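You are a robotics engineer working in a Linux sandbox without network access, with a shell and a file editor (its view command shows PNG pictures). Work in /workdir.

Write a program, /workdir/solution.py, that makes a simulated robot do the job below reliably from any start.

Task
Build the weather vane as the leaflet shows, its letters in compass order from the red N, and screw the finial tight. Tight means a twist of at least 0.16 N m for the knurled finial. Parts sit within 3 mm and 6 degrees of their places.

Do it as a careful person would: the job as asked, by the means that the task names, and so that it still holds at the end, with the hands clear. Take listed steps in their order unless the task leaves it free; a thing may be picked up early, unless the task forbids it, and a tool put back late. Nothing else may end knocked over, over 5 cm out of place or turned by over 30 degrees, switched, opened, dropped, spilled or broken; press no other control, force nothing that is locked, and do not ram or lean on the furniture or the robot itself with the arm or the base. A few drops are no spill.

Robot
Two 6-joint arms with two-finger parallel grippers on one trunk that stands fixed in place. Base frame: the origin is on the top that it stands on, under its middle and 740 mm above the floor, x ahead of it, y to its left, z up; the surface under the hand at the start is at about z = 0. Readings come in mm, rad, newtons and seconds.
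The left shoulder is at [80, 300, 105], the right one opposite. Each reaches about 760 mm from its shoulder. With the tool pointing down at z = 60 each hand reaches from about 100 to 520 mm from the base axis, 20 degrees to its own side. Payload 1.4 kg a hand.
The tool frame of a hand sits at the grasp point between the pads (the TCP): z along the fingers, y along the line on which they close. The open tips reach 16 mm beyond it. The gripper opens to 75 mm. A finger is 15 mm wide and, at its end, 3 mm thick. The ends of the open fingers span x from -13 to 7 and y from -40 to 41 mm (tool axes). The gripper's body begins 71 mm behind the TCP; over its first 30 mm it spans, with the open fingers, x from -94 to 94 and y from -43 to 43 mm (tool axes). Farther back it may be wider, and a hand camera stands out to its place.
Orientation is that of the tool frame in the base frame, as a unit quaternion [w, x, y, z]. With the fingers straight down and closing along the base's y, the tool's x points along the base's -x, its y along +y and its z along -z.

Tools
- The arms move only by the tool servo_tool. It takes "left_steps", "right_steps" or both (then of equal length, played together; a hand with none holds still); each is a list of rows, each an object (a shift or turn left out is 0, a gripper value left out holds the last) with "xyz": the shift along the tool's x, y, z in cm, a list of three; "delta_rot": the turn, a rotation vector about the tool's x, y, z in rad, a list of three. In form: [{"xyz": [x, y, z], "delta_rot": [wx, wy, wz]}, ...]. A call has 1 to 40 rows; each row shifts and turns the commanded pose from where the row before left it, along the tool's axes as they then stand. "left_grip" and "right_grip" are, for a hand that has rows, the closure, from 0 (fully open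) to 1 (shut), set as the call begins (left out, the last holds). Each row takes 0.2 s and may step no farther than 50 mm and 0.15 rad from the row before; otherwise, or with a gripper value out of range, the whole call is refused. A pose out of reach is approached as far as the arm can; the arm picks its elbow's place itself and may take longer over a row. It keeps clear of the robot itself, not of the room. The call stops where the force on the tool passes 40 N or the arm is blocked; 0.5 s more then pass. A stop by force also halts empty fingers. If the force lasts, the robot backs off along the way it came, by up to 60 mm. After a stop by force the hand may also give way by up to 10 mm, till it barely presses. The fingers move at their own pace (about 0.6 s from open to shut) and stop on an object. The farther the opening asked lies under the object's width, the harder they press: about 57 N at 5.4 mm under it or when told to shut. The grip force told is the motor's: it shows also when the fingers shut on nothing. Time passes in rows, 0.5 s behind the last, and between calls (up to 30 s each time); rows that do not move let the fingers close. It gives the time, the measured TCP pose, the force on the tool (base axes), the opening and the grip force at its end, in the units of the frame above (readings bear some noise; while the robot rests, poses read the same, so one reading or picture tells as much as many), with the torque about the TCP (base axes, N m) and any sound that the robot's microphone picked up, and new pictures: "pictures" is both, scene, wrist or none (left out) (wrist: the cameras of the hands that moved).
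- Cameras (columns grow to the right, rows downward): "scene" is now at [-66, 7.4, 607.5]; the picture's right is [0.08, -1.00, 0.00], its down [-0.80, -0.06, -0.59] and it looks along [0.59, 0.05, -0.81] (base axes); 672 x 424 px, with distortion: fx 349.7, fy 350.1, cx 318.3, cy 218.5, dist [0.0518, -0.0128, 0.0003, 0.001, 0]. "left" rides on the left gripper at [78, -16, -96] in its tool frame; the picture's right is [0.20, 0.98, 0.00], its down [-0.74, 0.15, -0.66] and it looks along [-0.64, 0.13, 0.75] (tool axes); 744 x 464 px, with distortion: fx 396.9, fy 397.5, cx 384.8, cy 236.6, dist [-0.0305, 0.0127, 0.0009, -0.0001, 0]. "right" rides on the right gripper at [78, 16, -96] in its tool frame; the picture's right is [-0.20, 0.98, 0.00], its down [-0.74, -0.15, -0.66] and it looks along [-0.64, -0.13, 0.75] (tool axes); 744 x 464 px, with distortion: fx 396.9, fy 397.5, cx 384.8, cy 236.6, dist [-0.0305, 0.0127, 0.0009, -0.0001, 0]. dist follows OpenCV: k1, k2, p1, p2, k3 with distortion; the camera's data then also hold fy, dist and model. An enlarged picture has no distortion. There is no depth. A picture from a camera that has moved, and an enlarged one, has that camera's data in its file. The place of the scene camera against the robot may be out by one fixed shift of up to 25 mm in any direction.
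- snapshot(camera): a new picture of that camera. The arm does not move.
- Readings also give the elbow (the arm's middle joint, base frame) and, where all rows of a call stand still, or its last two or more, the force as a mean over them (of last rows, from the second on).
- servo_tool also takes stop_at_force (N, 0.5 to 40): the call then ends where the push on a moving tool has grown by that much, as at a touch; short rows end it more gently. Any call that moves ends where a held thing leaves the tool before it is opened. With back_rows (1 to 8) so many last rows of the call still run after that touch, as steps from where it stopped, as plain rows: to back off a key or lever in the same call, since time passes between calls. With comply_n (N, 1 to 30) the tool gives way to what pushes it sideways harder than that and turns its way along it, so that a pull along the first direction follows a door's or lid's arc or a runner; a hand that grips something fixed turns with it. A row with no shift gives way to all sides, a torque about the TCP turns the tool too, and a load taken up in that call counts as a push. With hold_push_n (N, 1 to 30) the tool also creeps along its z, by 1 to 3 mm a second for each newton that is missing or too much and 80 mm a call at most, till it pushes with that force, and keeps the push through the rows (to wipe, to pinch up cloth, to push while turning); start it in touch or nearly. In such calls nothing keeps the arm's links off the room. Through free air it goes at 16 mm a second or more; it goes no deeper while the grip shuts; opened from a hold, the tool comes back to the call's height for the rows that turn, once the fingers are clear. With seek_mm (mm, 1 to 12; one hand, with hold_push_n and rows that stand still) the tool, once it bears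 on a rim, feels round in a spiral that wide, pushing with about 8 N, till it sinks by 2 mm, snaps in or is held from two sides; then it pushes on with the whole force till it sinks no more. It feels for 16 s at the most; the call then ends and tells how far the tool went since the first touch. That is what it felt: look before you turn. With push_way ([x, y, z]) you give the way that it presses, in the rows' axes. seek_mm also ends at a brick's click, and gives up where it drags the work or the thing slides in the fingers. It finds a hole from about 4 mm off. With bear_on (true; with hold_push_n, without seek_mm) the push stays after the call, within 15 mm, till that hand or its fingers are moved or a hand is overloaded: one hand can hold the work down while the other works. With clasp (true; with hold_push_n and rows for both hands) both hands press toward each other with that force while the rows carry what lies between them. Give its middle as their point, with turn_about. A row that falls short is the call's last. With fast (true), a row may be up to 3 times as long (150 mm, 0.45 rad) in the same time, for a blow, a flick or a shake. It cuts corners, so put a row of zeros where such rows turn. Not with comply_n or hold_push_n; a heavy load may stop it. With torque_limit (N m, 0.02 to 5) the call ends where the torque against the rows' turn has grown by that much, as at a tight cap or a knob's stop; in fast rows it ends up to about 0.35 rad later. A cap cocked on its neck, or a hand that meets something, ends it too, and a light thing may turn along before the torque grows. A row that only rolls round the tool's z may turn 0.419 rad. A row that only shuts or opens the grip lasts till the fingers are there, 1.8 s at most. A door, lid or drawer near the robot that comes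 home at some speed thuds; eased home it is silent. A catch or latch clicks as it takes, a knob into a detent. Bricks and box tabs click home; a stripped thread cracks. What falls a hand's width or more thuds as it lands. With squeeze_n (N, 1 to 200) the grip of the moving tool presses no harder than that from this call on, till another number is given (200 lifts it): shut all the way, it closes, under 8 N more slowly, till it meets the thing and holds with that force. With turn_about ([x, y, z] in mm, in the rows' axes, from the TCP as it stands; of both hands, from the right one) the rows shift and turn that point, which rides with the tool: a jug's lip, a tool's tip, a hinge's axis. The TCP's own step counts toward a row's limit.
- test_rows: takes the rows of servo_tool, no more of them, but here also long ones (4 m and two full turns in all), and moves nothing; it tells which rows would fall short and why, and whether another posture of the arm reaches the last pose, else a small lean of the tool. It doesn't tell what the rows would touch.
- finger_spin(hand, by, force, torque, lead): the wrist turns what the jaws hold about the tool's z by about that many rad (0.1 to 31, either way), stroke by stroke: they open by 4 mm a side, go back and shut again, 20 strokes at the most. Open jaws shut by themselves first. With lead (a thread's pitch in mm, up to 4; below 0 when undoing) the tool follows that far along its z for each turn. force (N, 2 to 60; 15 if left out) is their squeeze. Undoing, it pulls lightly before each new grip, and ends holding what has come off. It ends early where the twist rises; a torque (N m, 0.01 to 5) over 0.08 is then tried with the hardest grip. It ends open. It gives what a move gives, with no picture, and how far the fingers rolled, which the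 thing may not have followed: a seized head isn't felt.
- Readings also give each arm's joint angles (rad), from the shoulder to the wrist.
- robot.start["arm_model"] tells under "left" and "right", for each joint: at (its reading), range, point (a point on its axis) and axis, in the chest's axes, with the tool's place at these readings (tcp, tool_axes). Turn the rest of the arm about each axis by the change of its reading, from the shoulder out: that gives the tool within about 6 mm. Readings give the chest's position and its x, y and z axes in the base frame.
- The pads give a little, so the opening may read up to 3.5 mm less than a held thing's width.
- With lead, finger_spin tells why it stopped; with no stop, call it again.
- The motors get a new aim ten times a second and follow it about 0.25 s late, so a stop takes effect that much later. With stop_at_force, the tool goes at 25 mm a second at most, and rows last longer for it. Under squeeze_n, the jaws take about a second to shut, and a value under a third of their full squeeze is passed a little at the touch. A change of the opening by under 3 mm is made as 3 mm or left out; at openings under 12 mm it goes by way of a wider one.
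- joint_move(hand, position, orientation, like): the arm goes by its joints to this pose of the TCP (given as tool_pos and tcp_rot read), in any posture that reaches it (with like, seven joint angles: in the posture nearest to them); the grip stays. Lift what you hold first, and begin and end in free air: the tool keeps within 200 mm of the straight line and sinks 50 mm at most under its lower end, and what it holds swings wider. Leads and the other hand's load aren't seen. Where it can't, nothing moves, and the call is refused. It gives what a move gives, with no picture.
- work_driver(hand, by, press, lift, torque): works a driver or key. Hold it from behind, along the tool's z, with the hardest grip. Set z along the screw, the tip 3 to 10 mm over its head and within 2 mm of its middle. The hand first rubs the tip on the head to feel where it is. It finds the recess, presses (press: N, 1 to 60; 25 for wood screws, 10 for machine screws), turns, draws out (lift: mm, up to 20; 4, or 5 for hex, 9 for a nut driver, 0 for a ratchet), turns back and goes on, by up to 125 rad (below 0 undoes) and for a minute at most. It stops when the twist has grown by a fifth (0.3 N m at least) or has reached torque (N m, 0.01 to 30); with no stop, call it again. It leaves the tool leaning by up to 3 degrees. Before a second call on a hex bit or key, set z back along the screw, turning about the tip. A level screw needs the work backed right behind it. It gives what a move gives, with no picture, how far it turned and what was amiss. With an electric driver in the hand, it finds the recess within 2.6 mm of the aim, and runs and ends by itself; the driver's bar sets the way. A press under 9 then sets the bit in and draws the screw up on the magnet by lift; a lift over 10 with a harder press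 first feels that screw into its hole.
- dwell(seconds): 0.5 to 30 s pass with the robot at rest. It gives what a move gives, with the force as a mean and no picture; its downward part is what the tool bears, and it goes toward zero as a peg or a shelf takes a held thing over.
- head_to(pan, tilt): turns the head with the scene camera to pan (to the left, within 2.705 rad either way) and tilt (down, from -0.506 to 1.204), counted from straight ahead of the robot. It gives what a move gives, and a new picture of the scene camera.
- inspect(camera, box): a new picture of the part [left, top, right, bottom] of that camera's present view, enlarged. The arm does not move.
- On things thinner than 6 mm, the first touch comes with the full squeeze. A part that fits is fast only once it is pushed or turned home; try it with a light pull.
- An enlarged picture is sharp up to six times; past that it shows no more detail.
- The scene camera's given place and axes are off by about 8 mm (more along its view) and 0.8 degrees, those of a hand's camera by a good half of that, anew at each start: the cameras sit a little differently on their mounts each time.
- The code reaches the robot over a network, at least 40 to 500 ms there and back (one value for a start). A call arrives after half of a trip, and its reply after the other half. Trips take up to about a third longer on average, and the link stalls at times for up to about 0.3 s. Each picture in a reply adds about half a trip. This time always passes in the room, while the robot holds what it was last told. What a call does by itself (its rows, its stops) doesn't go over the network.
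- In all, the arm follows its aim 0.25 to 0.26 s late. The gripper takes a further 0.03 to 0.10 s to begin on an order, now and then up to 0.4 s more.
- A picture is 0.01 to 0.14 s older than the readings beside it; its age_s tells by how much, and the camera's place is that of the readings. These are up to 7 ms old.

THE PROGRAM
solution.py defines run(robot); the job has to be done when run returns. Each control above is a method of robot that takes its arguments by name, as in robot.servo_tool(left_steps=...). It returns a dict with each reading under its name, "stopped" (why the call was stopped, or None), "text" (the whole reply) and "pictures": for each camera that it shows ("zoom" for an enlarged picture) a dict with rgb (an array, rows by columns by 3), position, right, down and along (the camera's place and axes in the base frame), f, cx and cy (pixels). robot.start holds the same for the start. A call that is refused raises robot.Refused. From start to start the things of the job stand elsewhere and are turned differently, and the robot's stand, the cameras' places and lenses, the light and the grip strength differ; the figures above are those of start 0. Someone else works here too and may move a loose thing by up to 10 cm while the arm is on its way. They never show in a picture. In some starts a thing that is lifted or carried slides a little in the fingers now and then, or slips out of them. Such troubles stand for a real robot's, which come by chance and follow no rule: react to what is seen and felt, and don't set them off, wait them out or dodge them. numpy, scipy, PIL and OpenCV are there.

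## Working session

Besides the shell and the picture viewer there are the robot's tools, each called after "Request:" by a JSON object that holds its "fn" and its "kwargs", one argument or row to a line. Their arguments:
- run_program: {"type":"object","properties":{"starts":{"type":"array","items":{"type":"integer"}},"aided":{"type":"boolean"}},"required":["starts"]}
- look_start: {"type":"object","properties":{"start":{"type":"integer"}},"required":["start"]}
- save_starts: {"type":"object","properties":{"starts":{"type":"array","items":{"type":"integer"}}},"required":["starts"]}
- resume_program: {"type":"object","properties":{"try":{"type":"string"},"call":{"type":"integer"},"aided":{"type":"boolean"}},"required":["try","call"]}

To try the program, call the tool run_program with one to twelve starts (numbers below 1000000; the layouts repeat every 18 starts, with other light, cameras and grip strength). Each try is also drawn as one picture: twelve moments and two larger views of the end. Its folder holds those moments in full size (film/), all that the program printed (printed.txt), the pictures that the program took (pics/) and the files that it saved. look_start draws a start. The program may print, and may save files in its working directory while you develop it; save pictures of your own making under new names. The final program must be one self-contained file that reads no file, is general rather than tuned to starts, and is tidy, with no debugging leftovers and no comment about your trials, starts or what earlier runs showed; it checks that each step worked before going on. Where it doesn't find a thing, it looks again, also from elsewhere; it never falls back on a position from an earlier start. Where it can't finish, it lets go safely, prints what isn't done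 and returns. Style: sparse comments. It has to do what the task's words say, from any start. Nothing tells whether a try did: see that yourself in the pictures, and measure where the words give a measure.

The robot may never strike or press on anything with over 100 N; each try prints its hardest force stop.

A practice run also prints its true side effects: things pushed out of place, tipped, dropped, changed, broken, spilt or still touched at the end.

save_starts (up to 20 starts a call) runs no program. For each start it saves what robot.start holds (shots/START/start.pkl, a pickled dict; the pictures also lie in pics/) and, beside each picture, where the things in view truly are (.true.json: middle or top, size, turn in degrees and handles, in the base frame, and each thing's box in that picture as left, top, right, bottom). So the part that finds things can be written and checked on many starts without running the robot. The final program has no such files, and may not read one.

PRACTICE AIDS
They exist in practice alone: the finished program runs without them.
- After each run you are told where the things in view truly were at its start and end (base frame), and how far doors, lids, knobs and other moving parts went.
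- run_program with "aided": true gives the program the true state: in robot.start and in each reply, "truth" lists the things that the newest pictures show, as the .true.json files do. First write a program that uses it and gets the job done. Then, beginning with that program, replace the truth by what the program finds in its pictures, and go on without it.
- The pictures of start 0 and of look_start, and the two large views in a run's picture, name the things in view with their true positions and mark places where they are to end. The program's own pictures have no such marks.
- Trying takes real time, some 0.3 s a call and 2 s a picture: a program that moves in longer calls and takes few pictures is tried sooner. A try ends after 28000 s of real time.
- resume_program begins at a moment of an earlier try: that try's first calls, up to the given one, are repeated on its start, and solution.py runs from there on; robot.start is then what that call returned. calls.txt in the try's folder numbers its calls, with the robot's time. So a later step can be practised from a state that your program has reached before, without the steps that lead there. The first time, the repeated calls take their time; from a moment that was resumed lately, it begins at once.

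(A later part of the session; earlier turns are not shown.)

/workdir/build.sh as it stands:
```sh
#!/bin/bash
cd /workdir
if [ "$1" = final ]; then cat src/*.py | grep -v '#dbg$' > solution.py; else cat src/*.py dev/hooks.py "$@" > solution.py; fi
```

```bash
cd /workdir && cat src/j_* 
```

```text
# ---------------------------------------------------------------- moving about and looking

NEW_POSE, NEAR_POSE, AT_REST = (6, 6, 6, 3, 3, 3), (2, 2, 2, 0.8, 0.8, 0.8), (1.4, 1.4, 1.4, 0.5, 0.5, 0.5)


def camera_turns(view, things, span):
    """Some turns of a camera, the likeliest first, that bring the outlines of things onto edges."""
    outlines = [Outline(view, t, things, int(t.solid.radius), False) for t in things]
    if sum(len(o.P) for o in outlines) < 20:
        return []
    u, normal, weight = (np.concatenate([getattr(o, name) for o in outlines]) for name in ('u', 'normal', 'weight'))
    rays = np.c_[u - view.centre, np.full(len(u), view.f)]
    sectors = np.round(heading(normal) / (PI / 8)).astype(int) % 8
    maps = view.edge_maps(4)
    swings = np.linspace(-span, span, 2 * int(span / 0.01) + 1)
    turns = np.stack(grid(swings, swings, swings[::2]), 1)
    scores = []
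    for R in np.array_split(Rot.from_rotvec(turns).as_matrix(), len(swings)):
        x, y = np.clip((view.pixels(rays @ R) + 0.5) / 4, 0, view.size // 4 - 1).astype(int).T
        scores.append(weight @ maps[sectors[:, None], y, x])
    scores, found = np.concatenate(scores) * (1 - 0.1 * (turns ** 2).sum(1) / span ** 2), []
    for _ in range(6):
        found.append(turns[scores.argmax()])
        scores[np.linalg.norm(turns - found[-1], axis=1) < 2 * DEG] = 0
    return found


def rocked(kind, angles):
    """Turns of a part about its own axes, by some degrees either way, that leave most of its edges near their places."""
    return [turning(rot(axis * angle * DEG), kind.solid.P.mean(0)) for angle in angles for axis in (EY, -EY, EX, -EX, EZ, -EZ)]


class Observer:
    def __init__(self, rig, bench):
        self.rig, self.bench, self.arms = rig, bench, rig.arms

    def travel(self, arm, goal, opening=None, clear=True):
        """Takes an arm to a posture; the other arm is parked first if it is in the way."""
        bench, width, load = self.bench, opening or arm.opening, arm.load()
        self.rig.aim = arm, goal
        shared, alone = (bench.obstacles(arm, alone=a).of_arm(arm.hand, goal[None], width, load)[0] for a in (False, True))
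        if alone < -2 or arm.margin(goal) < 0.01:
            raise Trouble(f'the {arm.hand} arm has no room where it has to go')
        path = find_path(arm.hand, arm.q, goal, bench.obstacles(arm), width, load) if shared >= min(alone, 15) else None
        if path is None and clear:
            self.park(self.arms[OTHER[arm.hand]], False)
            return self.travel(arm, goal, opening, False)
        if path is None:
            raise Trouble(f'the {arm.hand} arm finds no free way')
        arm.follow(path[1:], 170, learn=0.5, **arm.jaws(opening))

    def arrive(self, arm, T, away, opening=None):
        """Takes a hand to T and locates it. Where that is narrow, it first stops short, along the vector away, and locates it there."""
        Q = ik(arm.hand, shifted(T, np.arange(4)[:, None] * 20 * away))
        room = self.bench.obstacles(arm, alone=True).of_arm(arm.hand, Q, opening or arm.opening, arm.load())
        k = np.argmax(np.minimum(room, 16) - np.arange(4) - 50 * (arm.margin(Q) < 0.05))
        self.rig.aim = arm, Q[0]
        if room[0] < -2 or arm.margin(Q[0]) < 0.01:
            raise Trouble(f'the {arm.hand} arm has no room where it has to go')
        self.travel(arm, Q[k], opening)
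        if k:
            self.locate(arm)
            arm.come(T, -20 * k * away, 60)
        return self.locate(arm)

    def park(self, arm, clear=True):
        if norm(arm.q - PARK[arm.hand]) > 0.15:
            self.travel(arm, PARK[arm.hand], clear=clear)

    def calibrate_camera(self, arm):
        """Finds where a hand's camera sits against its fingers."""
        pairs = []
        for opening in (25, OPEN):
            arm.grip(opening)
            tips = [(x, y * (opening / 2 + 8), z) for x in (-25, 7) for y in (-1, 1) for z in (-20, 16)]
            view = self.rig.look(arm.hand, apply(arm.frame.T, tips), 10)
            view.blockers = []
            pairs += [(view, Frame(finger.T, arm.frame, solid=finger.solid)) for finger in arm.fingers]
        fit = Fit([], [], search=10, pairs=pairs, loose={arm.mount: (4, 4, 4, 0.4, 0.4, 0.4)})
        note('mount', arm.hand, fit.support(), arm.mount.T[:3, 3])  #dbg

    def calibrate_arm(self, arm):
        """Learns an arm's reading error from postures high over the large things."""
        large = [t for t in self.bench.things if t.kind.colour in ('green', 'wood')]
        for thing in sorted(large, key=lambda t: -SIDE[arm.hand] * t.T[1, 3]):
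            Q, _, cost = self.posts(arm, thing.T[:3, 3], (380, 440, 500), (36, 46, 56))
            if np.isfinite(cost.min()):
                self.travel(arm, Q[cost.argmin()])
                view, seen = self.locate(arm)
                if seen and thing.kind is CUP_RACK:
                    self.check_rack(arm, view, thing, seen)
        self.park(arm)

    def check_rack(self, arm, view, rack, seen):
        """Finds which way round the cup rack stands."""
        start, found = rack.T, []
        for turn in (0, PI):
            rack.T = start @ pose(R=rz(turn))
            fit = Fit([view, self.bench.sight.view], list({rack, *seen}), 0, WIDE_REACHES, 300, others=self.bench.things, loose={rack: FLAT, arm.frame: NEW_POSE})
            found.append((fit.support(rack), rack.T, arm.frame.T))
            fit.undo()
        note('rack', [f[0] for f in found])  #dbg
        _, rack.T, arm.frame.T = max(found, key=lambda f: f[0])
        arm.learn()

    def locate(self, arm):
        """Finds a hand's true pose from the known things that its camera sees; gives the view and those things."""
        view = self.rig.enlarge(arm.hand, vec(0, 0), self.rig.size(arm.hand))
        dump(self, [arm], [view], [], {}, 0, ())  #dbg
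        return view, self.locate_in(arm, view)

    def locate_in(self, arm, view):
        eye, start = view.frame.world(), arm.frame.T
        near = [t for t in self.bench.things if t.kind is not LEAFLET and all(t is not a.held for a in self.arms.values())
                and view.inside(view.project(t.balls()[:, :3])).mean() > 0.05 and norm(t.middle() - eye[:3, 3]) < 700]
        best = 0, start, []
        for turn in camera_turns(view, near, (5 if arm.fixes else 10) * DEG):
            arm.frame.T = turning(rot(eye[:3, :3] @ turn), eye[:3, 3]) @ start
            arm.frame.expect(start, NEW_POSE if arm.fixes else 2 * vec(*NEW_POSE))
            fit = Fit([view], near, search=18, reaches=(9, 7, 5, 3.5, 2.5, 1.8), most=110, others=[arm.held] * bool(arm.held))
            sure = [t for t in near if fit.support(t) > 0.5]
            if sum(map(fit.seen, sure)) > 150 and (len(sure) > 1 or apart(start, arm.frame.T)[0] < 9):
                best = max(best, (fit.support(), arm.frame.T, sure), key=lambda b: b[0])
            if best[0] > 0.65:
                break
        note('locate', arm.hand, best[0], len(near), len(best[2]), vec(*apart(start, best[1])) / (1, DEG))  #dbg
        arm.frame.T = best[1] if best[0] > 0.5 else start
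        show('locate', [view], near)  #dbg
        if best[0] > 0.5:
            arm.learn()
        arm.update()
        return best[2] if best[0] > 0.5 else []

    def views_of(self, arms, P, spare):
        return [self.rig.look(camera, P, spare) for camera in ['scene'] + [arm.hand for arm in arms]]

    def measure(self, arms, views, bodies, loose, search=3.0, context=()):
        """Fits bodies and hands to views from the scene camera and the cameras of some arms, the working one first."""
        dump(self, arms, views, bodies, loose, search, context)  #dbg
        pairs = list(context) + [(view, body) for view in views for body in bodies]
        pairs += [(view, finger) for view in views for finger in arms[0].fingers if view.frame is not arms[0].mount]
        others = [t for t in self.bench.things if t not in bodies]
        loose = {**{arm.frame: AT_REST for arm in arms}, arms[0].frame: NEAR_POSE, **loose}
        fit = Fit([], bodies, search, (3.5, 2.5, 1.6, 1.0, 0.7) if search > 4 else (2.0, 1.3, 0.9, 0.7), 240, pairs, others, loose)
        note('measure', [(b.kind.name[:6], [f'{fit.support(b, view=v):.2f}/{fit.seen(b, view=v):.0f}' for v in views]) for b in bodies],  #dbg
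             [np.r_[f.T[:3, 3] - T[:3, 3], apart(f.T, T)[1] / DEG] for f, T in fit.before.items()])  #dbg
        show('measure', views, bodies + arms[0].fingers)  #dbg
        return fit

    def posts(self, arm, target, distances, rises):
        """Postures, the present one first, from which a hand's camera would face a point; the camera's poses; their costs."""
        distance, azimuth, rise = grid(distances, np.arange(-2.2, 2.21, 0.2) + heading(target - BASE[arm.hand]), vec(*rises) * DEG)
        R = tool_rot(azimuth, 62 * DEG - rise)
        sight = (rz(azimuth) @ ry(rise))[..., 0]
        Q = ik(arm.hand, pose(target - sight * distance[:, None] - R @ arm.mount.T[:3, 3], R))
        Q = np.vstack([arm.q, Q[arm.margin(Q) > 0.17]])
        eyes = fk(arm.hand, Q) @ arm.mount.T
        ray = target - eyes[:, :3, 3]
        fit = (unit(ray) * (fk(arm.hand, Q)[:, :3, :3] @ ry(-28 * DEG) @ EZ)).sum(1) > 0.992
        obstacles = self.bench.obstacles(arm, alone=True, extra=self.bench.swept([CUP, FISH, *LETTERS]))
        fit[fit] = obstacles.of_arm(arm.hand, Q[fit], OPEN) > 24
        cost = np.linalg.norm(ray, axis=1) / 250 + 2 * (unit(ray) @ unit(target - self.rig.scene.world()[:3, 3])) ** 2
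        return Q, eyes[:, :3, 3], np.where(fit, cost + arm.shyness(fk(arm.hand, Q)), np.inf)

    def hidden_share(self, eyes, P, blockers):
        """For each eye, the share of some points that is hidden by solids at their poses."""
        shares = np.zeros(len(eyes))
        for k, eye in enumerate(eyes):
            shares[k] = np.any([solid.hides(apply(inv(T), eye), apply(inv(T), P), grow=1) for solid, T in blockers] + [0 * P[:, 0]], 0).mean()
        return shares

    def look_out(self, P, distances, part=None):
        """Takes a free hand to where its camera sees some points well; gives the arm and its view of the table."""
        options, target = [], P.mean(0)
        blockers = [(t.solid, t.world()) for t in self.bench.things if t is not part and norm(t.middle() - target) < t.solid.radius + 120]
        for arm in [a for a in self.arms.values() if a.held is None]:
            Q, eyes, cost = self.posts(arm, target, distances, (30, 42, 54, 66))
            live = np.argsort(cost)[:min(50, np.isfinite(cost).sum())]
            cost[live] += 5 * self.hidden_share(eyes[live], P, blockers)
            if part and part.kind is FISH:
                cost[live] += 4 - 4 * abs(unit(eyes[live] - target) @ part.T[:3, 1])
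            options += [(cost[k], arm, Q[k]) for k in live]
        if not options:
            return None, None
        _, arm, q = min(options, key=lambda o: o[0])
        self.travel(arm, q, OPEN)
        return arm, Sight(self.locate(arm)[0], self.bench.wall)

    def examine(self, part):
        """Looks at a loose part from close by and takes the pose that fits this and the scene camera's picture best."""
        bench, kind = self.bench, part.kind
        part.checked, seen = True, Thing(kind, part.T)
        arm, close = self.look_out(apply(part.T, core_of(kind)[::3]), (180, 220, 270, 330), part)
        if arm is None:
            return
        others = [t for t in bench.things if t is not part and (t.parent or norm(t.middle() - part.middle()) < t.solid.radius + 160)]
        sights, starts = [close, bench.sight][:2 - part.disturbed], [part.T]
        frees = [sight.free(kind.colour, others, BASES) for sight in sights]
        for sight, free in zip(sights, frees):
            around = free & sight.mask(np.r_[part.middle(), kind.solid.radius / 2 + 20][None])
            for seed in sight.seeds(around, 8.0, 1):
                starts += [t.T for leaning in (False, True) for _, t in sight.best(kind, seed, free, others, leaning)[:3]]

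        def rated(T):
            thing = Thing(kind, T)
            fit = Fit([s.view for s in sights], [thing], 14, WIDE_REACHES[1:], 200, others=others, loose={thing: (10, 10, 8, 10, 10, 10), arm.frame: AT_REST})
            ratings = []
            for sight, free, outline in zip(sights, frees, fit.outlines):
                thing.quality = sight.quality(outline, others)
                ratings.append(sight.rate(thing, free, others))
            result = np.average(ratings, weights=(2, 1)[:len(sights)]), thing.T, arm.frame.T
            fit.undo()
            return result

        found = [rated(T) for T in starts]
        for _ in range(2):
            rating, T, _ = max(found, key=lambda f: f[0])
            found += [rated(T @ S) for S in rocked(kind, (13, 28))] if 0.25 < rating < 0.62 else []
        part.quality, T, arm.frame.T = max(found, key=lambda f: f[0])
        note('examine', kind.name, [f[0] for f in found], vec(*apart(part.T, T)) / (1, DEG), T[:3, 3], T[2, :3])  #dbg
        part.T = T
        show('examine', [s.view for s in sights], [part])  #dbg
        if part.quality < 0.4:
            bench.things.remove(part)
            bench.ghosts = bench.ghosts[-2:] + [seen]
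            raise Trouble(f'the {kind.name} is not where it was seen')
        arm.learn()
        if kind is FISH:
            self.right_way_up(arm, part)

    def right_way_up(self, arm, fish):
        """The fish's eye is above its middle line."""
        view = self.rig.look(arm.hand, apply(fish.T, [(x, 0, z) for x in (-70, -20) for z in (-5, 31)]), 6)
        flipped = fish.T @ pose((0, 0, 26), rx(PI))
        patch = np.stack(grid(np.arange(-8, 8.1, 0.5), [0], np.arange(-5, 5.1, 0.5)), 1) + (-36, 0, 13)
        u = view.project(apply(fish.T, patch)).astype(np.float32)
        light = cv2.remap(view.smooth[..., 0], u[:, :1], u[:, 1:], cv2.INTER_LINEAR)[:, 0]
        dark = light < 0.6 * np.median(light)
        note('eye', dark.sum(), patch[dark].mean(0) if dark.any() else '')  #dbg
        show('eye', [view], [fish])  #dbg
        if dark.sum() > 6 and patch[dark, 2].mean() < 12:
            fish.T = flipped

    def look_around(self):
        """Searches the table with the hands' cameras till all parts are known."""
        bench = self.bench
        behind = bench.sight.view.on_level(bench.sight.view.project(apply(bench.foot.T, (0, 0, 100))), 0)
        for spot in [behind, bench.foot.T[:3, 3]] + [vec(x, y, 0) for x in (480, 230) for y in (0, 260, -260, 450, -450)]:
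            if not bench.missing(PARTS):
                return
            arm, sight = self.look_out(spot + ring(50, 5, 8), (280, 340, 400))
            if arm:
                known = list(bench.things)
                bench.hunt(sight)
                for thing in bench.things:
                    thing.disturbed |= thing not in known
                show('around', [sight.view], bench.things)  #dbg
```

```bash
cd /workdir && cat src/k_*
```

```text
# ---------------------------------------------------------------- taking and fitting one part

IN_HAND, STANDING, LYING = (1.5, 0.6, 1.5, 2, 3, 2), (2, 2, 0.6, 0.5, 0.5, 4), (2.5, 2.5, 1.5, 4, 4, 4)
LIGHT_GRIP, FIRM_GRIP, TWISTS, PITCH = 15.0, 36.0, (0.25, 0.29, 0.32, 0.32), 1.25
SQUEEZE = 30.0


def swung(part, degrees):
    """The pose of a held part after a turn between the finger tips."""
    return turning(rot(degrees * DEG), vec(-2, 0, 10)) @ part.T


class Worker(Observer):
    def find_hub(self, hub, arms):
        """Finds how a hub is turned, which may be any way; gives the views."""
        views = self.views_of(arms, apply(hub.world(), np.vstack([ring(100, z, 8) for z in (0, 65)])), 12)
        self.bench.find_turn(hub, views, PI if self.bench.on(hub) else hub.kind.period / 2)
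        return views

    def find_part(self, arm, part, context=None):
        """Measures a hand against a part that it is about to take; a context comes with a hand that has only just arrived."""
        bench, new = self.bench, context is not None
        hub = [t for t in part.chain() if t.kind in WAYS and t.parent]
        if hub and new:
            views = self.find_hub(hub[0], [arm])
        else:
            P = np.vstack([t.balls()[:, :3] for t in [part] + hub] + [apply(arm.frame.T, [(0, 0, 10)])])
            views = self.views_of([arm], P, 22 if new else 11)
        bodies, loose = bench.mounted(part, True) if part.parent else ([part], {part: STANDING if part.T[2, 2] > 0.9999 else LYING})
        tries = [(part.T, search, {**loose, arm.frame: NEW_POSE if search > 3 else NEAR_POSE}) for search in (3.0, 9.0, 20.0)[new:]]
        if new and loose[part] is LYING:
            tries += [(part.T @ S, 9.0, tries[0][2]) for S in rocked(part.kind, [12])]
        fit = self.best_fit([arm], views, bodies, tries, 0.72 if new else 0.6, context or ())
        if fit.support(part, *hub) < 0.42:
            fit.undo()
            part.checked = bool(hub)
            raise Trouble(f'the {part.kind.name} is not where it was')
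        arm.learn()
        bench.reseat()

    def approach(self, plan, play=PLAY):
        """Brings the open fingers round a part."""
        arm, part, opening = plan.arm, plan.part, plan.width + 2 * play

        def tool(back):
            return backed(part.world() @ plan.symmetry @ plan.grasp, back)

        whole, seen = self.arrive(arm, tool(BACK), -tool(0)[:3, 2], opening)
        context = [(whole, t) for t in seen if t is not part and t.parent is None]
        for attempt in range(5):
            self.find_part(arm, part, None if attempt else context)
            miss = (inv(tool(14)) @ arm.frame.T)[:3, 3]
            if attempt and norm(miss[:2]) < 0.9 + 0.4 * attempt + (play - PLAY) / 3:
                break
            Q = ik(arm.hand, np.array([tool(14), tool(0)]))
            if self.bench.obstacles(arm, [part]).of_arm(arm.hand, Q, opening).min() < -2 or arm.margin(Q).min() < 0.02:
                raise Trouble(f'the {part.kind.name} lies otherwise than was thought')
            arm.come(tool(14), tool(0)[:3, 2] * 16)
        note('pick miss', miss)  #dbg
        arm.follow(arm.line(tool(0)), 40)

    def pick(self, plan):
        arm, part = plan.arm, plan.part
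        self.approach(plan)
        off = (inv(part.world() @ plan.symmetry @ plan.grasp) @ arm.frame.T)[:3, 3]
        arm.grip(0, SQUEEZE)
        note('width', arm.opening, off)  #dbg
        part.checked = False
        if not -3.7 < arm.opening - plan.width < 3:
            arm.grip(plan.width + 2 * PLAY)
            raise Trouble(f'the fingers missed the {part.kind.name}')
        arm.take(part, inv(plan.grasp @ pose(off * (1, 0, 1))), plan.width)
        arm.follow(arm.line(shifted(arm.frame.T, LIFT * EZ)), 45)
        self.find_in_hand([arm])

    def best_fit(self, arms, views, bodies, tries, enough, context=()):
        """Fits bodies till each view agrees well enough; a try is a pose of the first, a search and what may move."""
        part, start, found = bodies[0], bodies[0].T, []
        for part.T, search, loose in tries:
            fit = self.measure(arms, views, bodies, loose, search, context)
            least = min([o.support() for o in fit.outlines if o.body in bodies and o.weight.sum() > max(20, 0.15 * fit.seen(o.body))], default=0)
            found.append((fit.support() + fit.support(part) + least, fit, {frame: frame.T for frame in fit.before}))
            fit.before[part] = start
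            fit.undo()
            if least > enough:
                break
        _, fit, poses = max(found, key=lambda f: f[0])
        for frame, T in poses.items():
            frame.T = T
        return fit

    def find_in_hand(self, arms):
        """Measures how a part sits in the fingers, also if it has slid or swung in them."""
        arm, part = arms[0], arms[0].held
        views = self.views_of(arms, part.balls()[:, :3], 22)
        swings = [EY * a for a in (0, 12, -12, 25, -25, 40, -40, 60, -60)]
        swings += [part.T[:3, 0] * a for a in (15, -15, 35, -35, 60, -60) if arm.width < 7]
        fit = self.best_fit(arms, views, [part], [(swung(part, swing), 10.0, {part: (3, 1, 3, 4, 6, 4)}) for swing in swings], 0.58)
        if fit.support(part) < 0.42:
            fit.undo()
            raise Trouble(f'the {part.kind.name} is not seen in the fingers')
        for arm in arms:
            arm.learn()

    def watch_post(self, plan, arm):
        """A posture in which the idle arm is out of the way and its camera sees the place where a part engages."""
        worker, site, mouth = plan.arm, plan.site, plan.site.mouth()
        pick, hover = plan.part.world() @ plan.symmetry @ plan.grasp, site.goal(site.entry) @ plan.grasp
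        poses = [pick, shifted(pick, 90 * EZ), shifted(hover, 40 * EZ), site.goal(plan.height) @ plan.grasp]
        poses += [turning(rz(-a), mouth) @ hover for a in np.linspace(0, plan.turn or FIRST_STROKE, 5) if site.way == 'screw']
        work = ik(worker.hand, np.array(poses))
        work = np.vstack([work, np.linspace(work[1], work[2], 6)])
        Q, eyes, cost = self.posts(arm, mouth, (190, 230, 280, 340, 400, 470), (-4, 8, 20, 32, 45))
        centres, radii = arm_balls(arm.hand, Q)
        room = ball_gaps(centres, radii, worker.balls(work)).min(1)
        lines = np.vstack([beads(P, self.rig.scene.world()[:3, 3], 22) for P in (mouth, pick[:3, 3])])
        cost += np.where(room > 30, 30 * np.exp(-abs(room) / 25), np.inf) + 3 * (ball_gaps(centres, radii, lines).min(1) < 0)
        cost += 2 * (unit(mouth - eyes) @ unit(mouth - (hover @ worker.mount.T)[:3, 3])) ** 2
        cost[0] -= 1.0
        blockers = [(BODIES[worker.hand], hover)] + [(f, hover @ pose(s * plan.width / 2 * EY)) for s, f in FINGERS.items()]
        blockers += [(t.solid, t.world()) for t in self.bench.things if t.parent and t is not plan.part and site.way == 'peg' and t is not site.host]
        live = np.argsort(cost)[:min(60, np.isfinite(cost).sum())]
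        cost[live] += 8 * self.hidden_share(eyes[live], mouth + np.vstack([ring(6, z, 4) for z in (-6, 1, 8, 16)]), blockers)
        note('post', arm.hand, len(live), cost[live].min() if len(live) else '')  #dbg
        return Q[live[cost[live].argmin()]] if len(live) else None

    def post_watcher(self, plan):
        """Sends the idle arm to watch, if it can; gives the arms whose cameras see the site."""
        arm = self.arms[OTHER[plan.arm.hand]]
        q = None if arm.held else self.watch_post(plan, arm)
        if q is None:
            self.park(arm)
            return [plan.arm]
        if norm(q - arm.q) > 1e-6:
            self.travel(arm, q)
            self.locate(arm)
            views = self.views_of([arm], plan.site.mouth() + np.vstack([ring(25, z, 4) for z in (-80, 20)]), 15)
            bodies, loose = self.site_bodies(plan.site, views)
            fit = self.measure([arm], views, bodies, {**loose, arm.frame: NEW_POSE}, 16.0)
            if fit.support(view=views[1]) < 0.6:
                fit.undo()
            arm.learn()
        return [plan.arm, arm]

    def site_bodies(self, site, views=None):
        """The things that mark a site, and how far a fit may move them; with views, a hub's turn is looked for anew."""
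        if views and site.way == 'peg':
            self.bench.find_turn(site.host, views, 0.5)
        bodies, loose = self.bench.mounted(site.host)
        return bodies + [t for t in self.bench.on(self.bench.foot)[-2:] if t.kind in ROUND and t.kind is not FINIAL], loose

    def gauge(self, plan, arms, search=3.0, new=False):
        """Measures a held part against its site: how far its leading end is from the seat, and how it is turned."""
        part, site = plan.part, plan.site
        tip = vec(0, 0, -PEG * (site.way == 'peg'))
        views = self.views_of(arms, apply(part.world(), tip) + np.vstack([ring(20, z, 4) for z in (-30, 45)]), 8 + search)
        bodies, loose = self.site_bodies(site, new and views)
        loose[part] = IN_HAND
        wide = {**loose, self.bench.foot: SHIFTING, **{arm.frame: NEW_POSE for arm in arms}}
        tries = [(part.T, search, {**loose, arms[0].frame: NEW_POSE if new else NEAR_POSE}), (part.T, 8.0, wide), (part.T, 16.0, wide)]
        tries += [(swung(part, 5 * axis), 10.0, wide) for axis in (EY, -EY, EX, -EX, EZ, -EZ) if new]
        fit = self.best_fit(arms, views, [part] + bodies, tries, 0.68)
        if fit.support(part) < 0.42 or fit.support(site.host) < 0.35:
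            fit.undo()
            self.find_in_hand(arms)
            fit = self.measure(arms, views, [part] + bodies, wide, 12.0)
            if fit.support(site.host) < 0.3:
                fit.undo()
                raise Trouble(f'the {site.host.kind.name} is not where it was')
        for arm in arms:
            arm.learn()
        off = inv(site.goal()) @ part.world()
        note('off', apply(off, tip) - tip - site.entry * EZ, rotvec(off[:3, :3]) / DEG, np.sqrt(np.diag(fit.doubt(part, tip, site.host))))  #dbg
        return apply(off, tip) - tip, rotvec(off[:3, :3])

    def engage(self, plan, arms):
        """Lines a held part up over its site and lowers it till it is seen to have entered."""
        arm, part, site = plan.arm, plan.part, plan.site

        def tool(height):
            T = site.goal(height) @ inv(part.T)
            if reach_cost(arm, [T[None]], 0.01)[0] == np.inf:
                raise Trouble(f'the {part.kind.name} sits badly in the fingers')
            return T

        self.arrive(arm, tool(site.entry + HOVER), EZ)
        depth, enough = (4.5, 0.6) if site.way == 'screw' else (7.0, 3.0)
        for attempt in range(4):
            arm.come(tool(site.entry + 13), -12 * EZ)
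            self.gauge(plan, arms, 9.0, True)
            for k in range(7):
                arm.come(tool(site.entry + 4.5), -15 * EZ)
                at, turn = self.gauge(plan, arms)
                slack = 1 + 0.12 * k
                if norm(at[:2]) < 0.8 * slack and norm(turn[:2]) < 1.2 * DEG * slack and (site.way != 'peg' or abs(turn[2]) < 2.5 * DEG * slack):
                    break
            arm.go_on(shifted(arm.frame.T, (site.entry - depth - at[2]) * EZ))
            for shake in (1.1, 1.3, None):
                at, turn = self.gauge(plan, arms, 6.0)
                if at[2] < site.entry - enough and norm(at[:2]) < 2.0:
                    return at[2]
                if not shake or norm(at[:2]) > 3.0:
                    break
                arm.shake_to(tool(site.entry - depth), shake)
        raise Trouble(f'the {part.kind.name} does not go in')

    def let_go(self, arm, host, T):
        part, width = arm.held, arm.width
        part.T, part.parent, arm.held = T, host, None
        arm.grip(width + 2 * PLAY)
        self.back_off(arm)

    def back_off(self, arm):
        """Draws a hand out along its fingers, or upward where that is freer."""
        T, obstacles = arm.frame.T, self.bench.obstacles(arm)
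        lines = [arm.line(shifted(backed(T, back), up * EZ)) for back, up in ((BACK, 0), (BACK, 12), (BACK / 2, 0), (BACK / 2, 25), (0, 30))]
        worth = [obstacles.of_arm(arm.hand, Q, arm.opening).clip(None, 6).mean() - 0.5 * k - 50 * (arm.margin(Q).min() < 0)
                 for k, Q in enumerate(lines)]
        arm.follow(lines[int(np.argmax(worth))], 70)

    def place(self, plan, arms):
        arm, part, site = plan.arm, plan.part, plan.site
        height = self.engage(plan, arms)
        seat = site.seat
        if site.way == 'screw':
            self.twist(arm, FIRST_STROKE, 1.5)
            seat = pose(height * EZ) @ seat
        else:
            while height > plan.height + 1:
                goal = max(plan.height - 1.2, height - 50)
                if site.way == 'slide':
                    site.seat = pose(site.seat[:3, 3], rz(heading(part.world()[:3, 0]) - heading(site.host.world()[:3, 0])))
                arm.follow(arm.line(site.goal(goal) @ inv(part.T)), 40)
                height = min(self.gauge(plan, arms, 5.0)[0][2], goal + 1.2)
            seat = site.seat @ SAG if site.way == 'peg' else site.seat
        self.let_go(arm, site.host, seat)
        part.checked = False
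        self.check_seat(part, arms)

    def check_seat(self, part, arms):
        """Measures a part that was let go of on the vane; one that isn't there is forgotten."""
        views, seat = self.views_of(arms, part.balls()[:, :3], 20), part.T
        if part.kind in (HUB3, HUB4, FISH):
            self.bench.find_turn(part, views, PI if part.kind is FISH else part.kind.period / 2)
        elif part.parent.kind in WAYS:
            self.bench.find_turn(part.parent, views, 0.7)
        bodies, loose = self.bench.mounted(part)
        loose[part] = (0.4, 0.4, 6, 2, 2, 4)
        fit = self.measure(arms, views, bodies, loose, 7.0)
        part.proud = part.T[2, 3] - seat[2, 3]
        note('seated', part.kind.name, fit.support(part), (inv(seat) @ part.T)[:3, 3], rotvec((inv(seat) @ part.T)[:3, :3]) / DEG)  #dbg
        if fit.support(part) < 0.4:
            raise Trouble(f'the {part.kind.name} is not seen on the vane')
        part.checked = True
        self.bench.reseat()

    def lay(self, plan):
        """Puts a held part down on the table, as it is thought to sit in the fingers if it can't be seen there."""
        arm, part, site = plan.arm, plan.part, plan.site
        self.arrive(arm, site.goal(site.entry + HOVER) @ inv(part.T), EZ)
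        planned = part.T
        try:
            self.find_in_hand([arm])
        except Trouble:
            if arm.opening < arm.width - 4.2:
                raise
        T = site.goal(0.3) @ inv(part.T)
        if apart(planned, part.T)[1] > 0.15 and self.bench.obstacles(arm).of_arm(arm.hand, ik(arm.hand, T[None]), arm.opening)[0] < 0 or reach_cost(arm, [T[None]], 0.01)[0] == np.inf:
            T = site.goal(0.3) @ inv(planned)
            T = shifted(T, (0.3 - apply(T @ part.T, part.solid.points)[:, 2].min()).clip(0) * EZ)
        arm.come(T, -25 * EZ)
        self.let_go(arm, None, site.seat)
        views = self.views_of([arm], part.balls()[:, :3], 20)
        part.disturbed = True
        part.checked = self.measure([arm], views, [part], {part: STANDING if part.T[2, 2] > 0.9999 else LYING}, 9.0).support(part) > 0.55
        arm.learn()

    def twist(self, arm, turn, sink=0.0, speed=90.0):
        """Swings a hand clockwise about the mast."""
        axis, T = self.bench.foot.T[:3, 3], arm.frame.T
        steps = np.linspace(0, 1, int(abs(turn) / 0.05) + 2)[1:]
        arm.follow(ik(arm.hand, np.array([shifted(turning(rz(-turn * t), axis) @ T, -sink * t * EZ) for t in steps])), speed)

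    def sweep(self, hub, plan):
        """Turns a hub on the mast by leading it between open fingers."""
        arm, idle = plan.arm, self.arms[OTHER[plan.arm.hand]]
        if self.bench.obstacles(idle, extra=self.bench.swept([CUP, *LETTERS])).of_arm(idle.hand, idle.q[None], idle.opening)[0] < 15:
            self.park(idle)
        self.approach(plan, LEAD_PLAY)
        slack = math.copysign(LEAD_PLAY / norm((arm.frame.T - hub.world())[:2, 3]), plan.turn)
        start = hub.T  #dbg
        hub.T = hub.T @ pose(R=rz(plan.turn))
        self.twist(arm, -plan.turn - slack / 2, speed=55.0)
        self.back_off(arm)
        self.locate(arm)
        views = self.find_hub(hub, [arm])
        bodies, loose = self.bench.mounted(hub, True)
        fit = self.measure([arm], views, bodies, {**loose, arm.frame: NEW_POSE}, 9.0)
        note('swept', plan.turn / DEG, rotvec((inv(start) @ hub.T)[:3, :3]) / DEG, fit.support(hub, *self.bench.on(hub)))  #dbg
        if fit.support(hub, *self.bench.on(hub)) < 0.42:
            fit.undo()
            raise Trouble(f'the {hub.kind.name} is not seen after its turn')
        arm.learn()
        self.bench.reseat()

    def gauge_finial(self, finial, arms):
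        """Measures how far the finial stands above its seat."""
        bench = self.bench
        sleeve, fish = bench.on(bench.foot)[-3:-1]
        boss = Thing(BOSS, fish.T)
        boss.parent = bench.foot
        views = self.views_of(arms, apply(finial.world(), np.vstack([ring(18, z, 4) for z in (-55, 42)])), 8)
        fit = self.measure(arms, views, [finial, boss, sleeve, bench.foot], {bench.foot: (1, 1) + PLANTED[2:], finial: (0.2, 0.2, 2, 0.5, 0.5, 0.1)}, 5.0)
        if fit.support(finial) < 0.42 or finial.T[2, 3] < SEATS[-1] - 1.5:
            fit.undo()
            finial.checked = False
            raise Trouble('the finial is not seen on the mast')
        for arm in arms:
            arm.learn()
        finial.T = pose(finial.T[2, 3] * EZ, rz(heading(finial.T[:3, 0])))
        note('finial', finial.T[2, 3] - SEATS[-1], bench.foot.T[:3, 3], np.sqrt(np.diag(fit.doubt(finial, 0 * EZ, sleeve))))  #dbg
        return finial.T[2, 3] - SEATS[-1]

    def screw(self, finial):
        """Turns the finial down stroke by stroke, till firm strokes at its seat stop on the twist or take it no farther."""
        plan = plan_strokes(self.bench, finial)
        if plan.cost == np.inf:
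            raise Trouble('no hand can turn the finial')
        note('STROKES', plan.arm.hand, plan.cost, plan.turn / DEG, plan.start / DEG)  #dbg
        arm, turn, sink = plan.arm, plan.turn, PITCH * plan.turn / (2 * PI)
        finial.T = pose(finial.T[2, 3] * EZ, rz(plan.start))
        plan.site, arm.width = Site(self.bench.foot, pose(SEATS[-1] * EZ, rz(plan.start)), 6.0, 'screw'), plan.width

        def arc(end, down=0.0):
            start = -heading((inv(finial.world()) @ arm.frame.T @ inv(plan.grasp))[:3, 0] @ rz(-turn / 2)) + turn / 2
            t = np.linspace(0, 1, int(abs(end - start) / 0.05) + 2)
            return ik(arm.hand, finial.world() @ pose(-down * t[:, None] * EZ, rz(-start - (end - start) * t)) @ plan.grasp)

        arms = self.post_watcher(plan)
        self.approach(plan)
        for k in (1, 2, 3):
            arm.follow(arc(turn * k / 3), 90, learn=0.5)
            height = self.gauge_finial(finial, arms)
        low, idle, checks, before = height, 0, 0, np.inf
        while idle < 12 and checks < len(TWISTS):
            arm.follow(arc(0), 210)
            height = self.gauge_finial(finial, arms)
            low, idle = (height, 0) if height < low - 0.4 else (low, idle)
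            if height < 0.6 or idle > 3 and height < 2:
                swing = min(turn, 0.6) if checks else turn
                stopped = self.stroke(arm, arc, swing, 0.5, FIRM_GRIP, TWISTS[checks])
                checks, before, idle = checks + (stopped or height > before - sink / 4), height, idle + 1
                continue
            for _ in range(int(np.clip(height / sink, 1, 4))):
                idle += 1
                if self.stroke(arm, arc, turn, sink + (1.5 if idle > 5 and height > 6 else 0.5), LIGHT_GRIP, TWISTS[1]):
                    break
                finial.T = shifted(finial.T, -sink * EZ)
        self.back_off(arm)
        if checks < len(TWISTS):
            raise Trouble(f'the finial stays {height:.1f} mm above its seat')

    def stroke(self, arm, arc, turn, down, squeeze, twist):
        """Grips the finial, swings it round and lets go; tells whether the twist stopped the swing."""
        if apart(arm.frame.T, fk(arm.hand, arc(0)[-1]))[1] > 0.2:
            arm.follow(arc(0), 210)
        arm.grip(0, squeeze)
        note('gripped', arm.opening, self.rig.reply[arm.hand + '_wrist_torque'], self.rig.reply[arm.hand + '_ft_force'])  #dbg
        if abs(arm.opening - arm.width + 1) > 3:
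            arm.grip(arm.width + 2 * PLAY)
            raise Trouble('the fingers missed the finial')
        try:
            arm.follow(arc(turn, down), 160 if squeeze == LIGHT_GRIP else 100, torque_limit=twist)
        except Stopped as stop:
            return 'torque' in str(stop)
        note('stroke', squeeze, self.rig.reply[arm.hand + '_wrist_torque'], self.rig.reply[arm.hand + '_ft_force'], (arm.order - arm.read) * 1000, self.rig.reply.get('sound'))  #dbg
        arm.grip(arm.width + 2 * PLAY)
        return False
```

```bash
cd /workdir && ./build.sh && python -c "import ast;ast.parse(open('solution.py').read())" && cp -r src bak/src6 && cat dev/hooks.py dev/why.py dev/p2.py && df -h . | tail -1 && free -m
```

```text
import pickle, time, os, traceback
_T0=time.time(); _N=[0]; _LOG=[None]; _RIG=[None]; _CALLS=[0]
def _fmt(x):
    if isinstance(x,np.ndarray): return '['+' '.join(_fmt(v) for v in x)+']'
    if isinstance(x,(float,np.floating)): return f'{x:.2f}'.rstrip('0').rstrip('.') if abs(x)<10 else f'{x:.1f}'.rstrip('0').rstrip('.')
    if isinstance(x,(list,tuple)): return '('+' '.join(_fmt(v) for v in x)+')'
    return str(x)
def note(*a):
    if a[0]=='move' and not MOVES: return
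    if _LOG[0] is None: _LOG[0]=open('log.txt','w')
    print(f'{time.time()-_T0:.0f}s c{_CALLS[0]} i{_N[0]}',*map(_fmt,a),file=_LOG[0],flush=True)
SHOW=True; MOVES=False
def show(tag,views,bodies):
    if SHOW:
        ims=[]
        for view in views:
            im=(255*(view.rgb[:,:,::-1]/255.)**0.75).astype(np.uint8)
            for b in bodies:
                o=Outline(view,b,bodies,220); o.match(0.6)
                if not len(o.P): continue
                r=o.misses()[0]; good=(o.found>0)&(abs(r)<0.3+0.9*o.mm)
                for u,g in zip(o.u,good): cv2.circle(im,tuple(np.int32(u*8)),9,(0,200,0) if g else (255,0,255),-1,cv2.LINE_AA,3)
            ims.append(im if len(views)==1 else cv2.resize(im,(640,400),interpolation=cv2.INTER_AREA))
        cv2.imwrite(f'i{_N[0]:03d}_{tag}.jpg',np.hstack(ims),[1,80])
    _N[0]+=1
class Counted:
    def __init__(s,robot): s.r=robot; s.start=robot.start; s.Refused=robot.Refused
    def __getattr__(s,n):
        def f(**k):
            _CALLS[0]+=1
            return getattr(s.r,n)(**k)
        return f
ALLKINDS={k.name:k for k in [LONG_SLEEVE,BRASS_SLEEVE,HUB4,HUB3,CUP,FISH,FINIAL,FOOT,LETTER_RACK,CUP_RACK,LEAFLET,BOSS]+LETTERS}
def checkpoint(w,extra=None):
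    rig,b=w.rig,w.bench; frames=b.things+[a.frame for a in rig.arms.values()]
    st=dict(calls=_CALLS[0],wall=b.wall,head=rig.head.T,scene=rig.scene.T,lenses={n:{k:v for k,v in l.items() if k in('rgb','f','cx','cy','dist')} for n,l in rig.lenses.items()},extra=extra,
        things=[(t.kind.name,t.T,frames.index(t.parent) if t.parent else None,{k:getattr(t,k) for k in ('quality','checked','disturbed','proud','clearings')}) for t in b.things],round=w.round,tight=w.tight,
        arms={h:dict(mishaps=a.mishaps,fumbles=a.fumbles,fixes=a.fixes,bias=a.bias,lag=a.lag,way=a.way,order=a.order,mount=a.mount.T,held=b.things.index(a.held) if a.held else None,width=a.width) for h,a in rig.arms.items()})
    for l in st['lenses'].values(): l['rgb']=l['rgb'].shape
    pickle.dump(st,open(f'ck{_CALLS[0]}.pkl','wb')); note('CHECKPOINT',_CALLS[0])
def restore(robot,path):
    global _T0; _T0=time.time()
    st=pickle.load(open(path,'rb')); _CALLS[0]=st['calls']
    fake=dict(position=[0,0,0],right=EX,down=EY,along=EZ)
    robot.start=dict(robot.start); robot.start['pictures']={n:dict(fake,**dict(l,rgb=np.zeros(l['rgb'],np.uint8))) for n,l in st['lenses'].items()}
    rig=Rig(robot); b=Bench(rig); w=(Builder if 'Builder' in globals() else Worker)(rig,b); b.wall=st['wall']; rig.head.T=st['head']; rig.scene.T=st['scene']
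    b.things=[Thing(ALLKINDS[n],T) for n,T,_,_ in st['things']]; frames=b.things+[a.frame for a in rig.arms.values()]; b.foot=b.things[0]
    for t,(_,_,p,q) in zip(b.things,st['things']): t.parent=None if p is None else frames[p]; t.__dict__.update(q)
    for h,a in rig.arms.items():
        s=st['arms'][h]; a.bias=s.get('bias',np.zeros(6)); a.fixes,a.lag,a.way,a.order,a.mount.T=s['fixes'] if 'fixes' in s else [(q,fk(h,q+e)) for q,e in s['errors']],s['lag'],s['way'],s['order'],s['mount']
        a.held=None if s['held'] is None else b.things[s['held']]; a.width=s['width']; a.mishaps=s.get('mishaps',[]); a.fumbles=s.get('fumbles',0); a.update()
    w.round=st['round']; w.tight=st.get('tight',False); w.searched=True; L=pickle.load(open(os.path.dirname(path)+'/survey.pkl','rb')); pickle.dump(L,open('survey.pkl','wb')); q=L[1]
    b.sight=Sight(View(cv2.imdecode(q[0],1),q[1],q[2],rig.scene),b.wall)
    return w,st['extra']
def keep_survey(whole,view):
    if not os.path.exists('survey.pkl'): pickle.dump([(cv2.imencode('.png',v.rgb)[1],v.f,v.centre,v.frame.parent.T) for v in (whole,view)],open('survey.pkl','wb'))
def _statics():
    L=[]
    for k in ALLKINDS.values(): L+=[k,k.solid]
    return L+[FINGERS[1],FINGERS[-1],BODIES['left'],BODIES['right'],TABLE]+LINKS
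_SAVED={}
class _P(pickle.Pickler):
    def persistent_id(s,o):
        if id(o) in s.ids: return ('s',s.ids[id(o)])
        if isinstance(o,type) and globals().get(o.__name__) is o: return ('c',o.__name__)
        if isinstance(o,(Counted,Sight)): return ('n',)
        if isinstance(o,np.ndarray) and o.ndim==3 and o.size>50000:
            if o.dtype!=np.uint8: return ('n',)
            key=(o.shape,int(o[::7,::7].sum()))
            if key not in _SAVED: _SAVED[key]=len(_SAVED); cv2.imwrite(f'm/p{_SAVED[key]}.png',o,[16,1])
            return ('i',_SAVED[key])
def dump(*a):
    if not SHOW: return
    os.makedirs('m',exist_ok=True)
    with open(f'm/{_N[0]}.pkl','wb') as f:
        p=_P(f); p.ids={id(o):k for k,o in enumerate(_statics())}; p.dump(a)
def undump(d,n):
    import glob
    d=glob.glob(f'/workdir/runs/{d}*')[0]; S=_statics()
    class U(pickle.Unpickler):
        def persistent_load(s,p):
            if p[0]=='s': return S[p[1]]
            if p[0]=='c': return globals()[p[1]]
            if p[0]=='i': return cv2.imread(f'{d}/m/p{p[1]}.png')
    a=U(open(f'{d}/m/{n}.pkl','rb')).load()
    for v in list(a[2])+[c[0] for c in a[6]]: v.__init__(v.rgb,v.f,v.centre,v.frame,v.blockers,v.inner)
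    for r in a[0].arms.values():
        if not hasattr(r,'fixes'): r.fixes=[(q,fk(r.hand,q+e)) for q,e in r.errors]; r.bias=np.zeros(6)
    return a
def why(b,part,without=()):
    g=grasps_of(part.kind); tool=((part.world()@g.symmetries)[:,None]@g.T).reshape(-1,4,4); W=np.tile(g.width,len(g.symmetries))
    for arm in b.rig.arms.values():
        k=tool[:,2,2]<0.2; n0=k.sum()
        rc=reach_cost(arm,[tool[k],backed(tool[k],BACK),shifted(tool[k],LIFT*EZ)]); T=tool[k][np.isfinite(rc)]; w=W[k][np.isfinite(rc)]; rc=rc[np.isfinite(rc)]
        if not len(T): print('  ',arm.hand,n0,'none in reach'); continue
        def gap(wo):
            ob=b.obstacles(arm,[part]+wo,alone=True)
            return np.min([ob.of_arm(arm.hand,ik(arm.hand,P),w+2*PLAY) for P in (T,backed(T,BACK/2),backed(T,BACK),shifted(T,LIFT*EZ))],0)
        G=gap(list(without)); vane=[t for t in b.things if t.parent]; G2=gap(vane); G3=gap([t for t in b.things if t is not b.foot])
        print('  ',arm.hand,n0,'reach',len(T),'free',(G>0.5).sum(),f'best gap {G.max():.1f}','| bare vane',(G2>0.5).sum(),f'{G2.max():.1f}','| only foot',(G3>0.5).sum(),f'{G3.max():.1f}', 'mincost',rc[G>0.5].min() if (G>0.5).any() else '')
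exec(open('/workdir/dev/p1.py').read().split("if __name__")[0])
POST=[0]
def note(*a):
    if a[0]=='post': POST[0]=f'w{a[3]:.0f}' if a[2] else 'wNONE'
def lean(T): return round(math.degrees(math.acos(-T[2,2])))
if __name__=='__main__':
  for k in map(int,sys.argv[1:]):
    b=load(k); w=Builder(FR,b); out=[]; T0=time.time()
    for step in range(40):
        host,kinds=w.due()
        if not kinds: break
        parts=[t for t in b.on(None) if t.kind in kinds]
        if not parts:
            t=Thing(kinds[0],w.sites(kinds[0],host)[0].seat); t.parent=host; b.things.append(t); out.append('-'); continue
        t0=time.time(); w.round+=1; p=host is not b.foot and w.clearing(kinds) or w.choose(parts,host); dt=time.time()-t0
        if not np.isfinite(p.cost):
            out.append(f'NONE:{kinds[0].name[:5]}'); t=parts[0]; t.T=w.sites(t.kind,host)[0].seat; t.parent=host; continue
        if p.turn:
            s=w.choose_sweep(host,p.turn); out.append(f'T{s.turn/DEG:.0f}/{p.turn/DEG:.0f}({s.cost:.0f})'); host.T=host.T@pose(R=rz(s.turn or p.turn)); continue
        POST[0]=''; p.part.clearings+=p.part.kind not in kinds
        if p.site.way!='lay': w.watch_post(p,w.arms[OTHER[p.arm.hand]])
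        out.append(f"{'>' if p.site.way=='lay' else ''}{p.part.kind.name[:3]}{p.arm.hand[0].upper()}{p.cost:.0f}{'!' if POST[0]=='wNONE' else ''}"+(f'h{p.height:.0f}' if p.height>5 else '')+(f'[{dt:.0f}s]' if dt>8 else ''))
        p.part.T,p.part.parent=p.site.seat,(None if p.site.way=='lay' else host)
    s=plan_strokes(b,b.on(b.foot)[-1])
    print(k,b.foot.T[:2,3].round(),f'{time.time()-T0:.0f}s',' '.join(out),'|',f'{s.arm.hand[0]} {s.cost:.1f} {s.turn/DEG:.0f}deg lean{lean(s.grasp)}' if np.isfinite(s.cost) else 'NOSTROKE',flush=True)
/dev/vda        252G  6.9G   75G   9% /
               total        used        free      shared  buff/cache   available
Mem:            3984         333        3704          13         142        3651
Swap:              0           0           0
```

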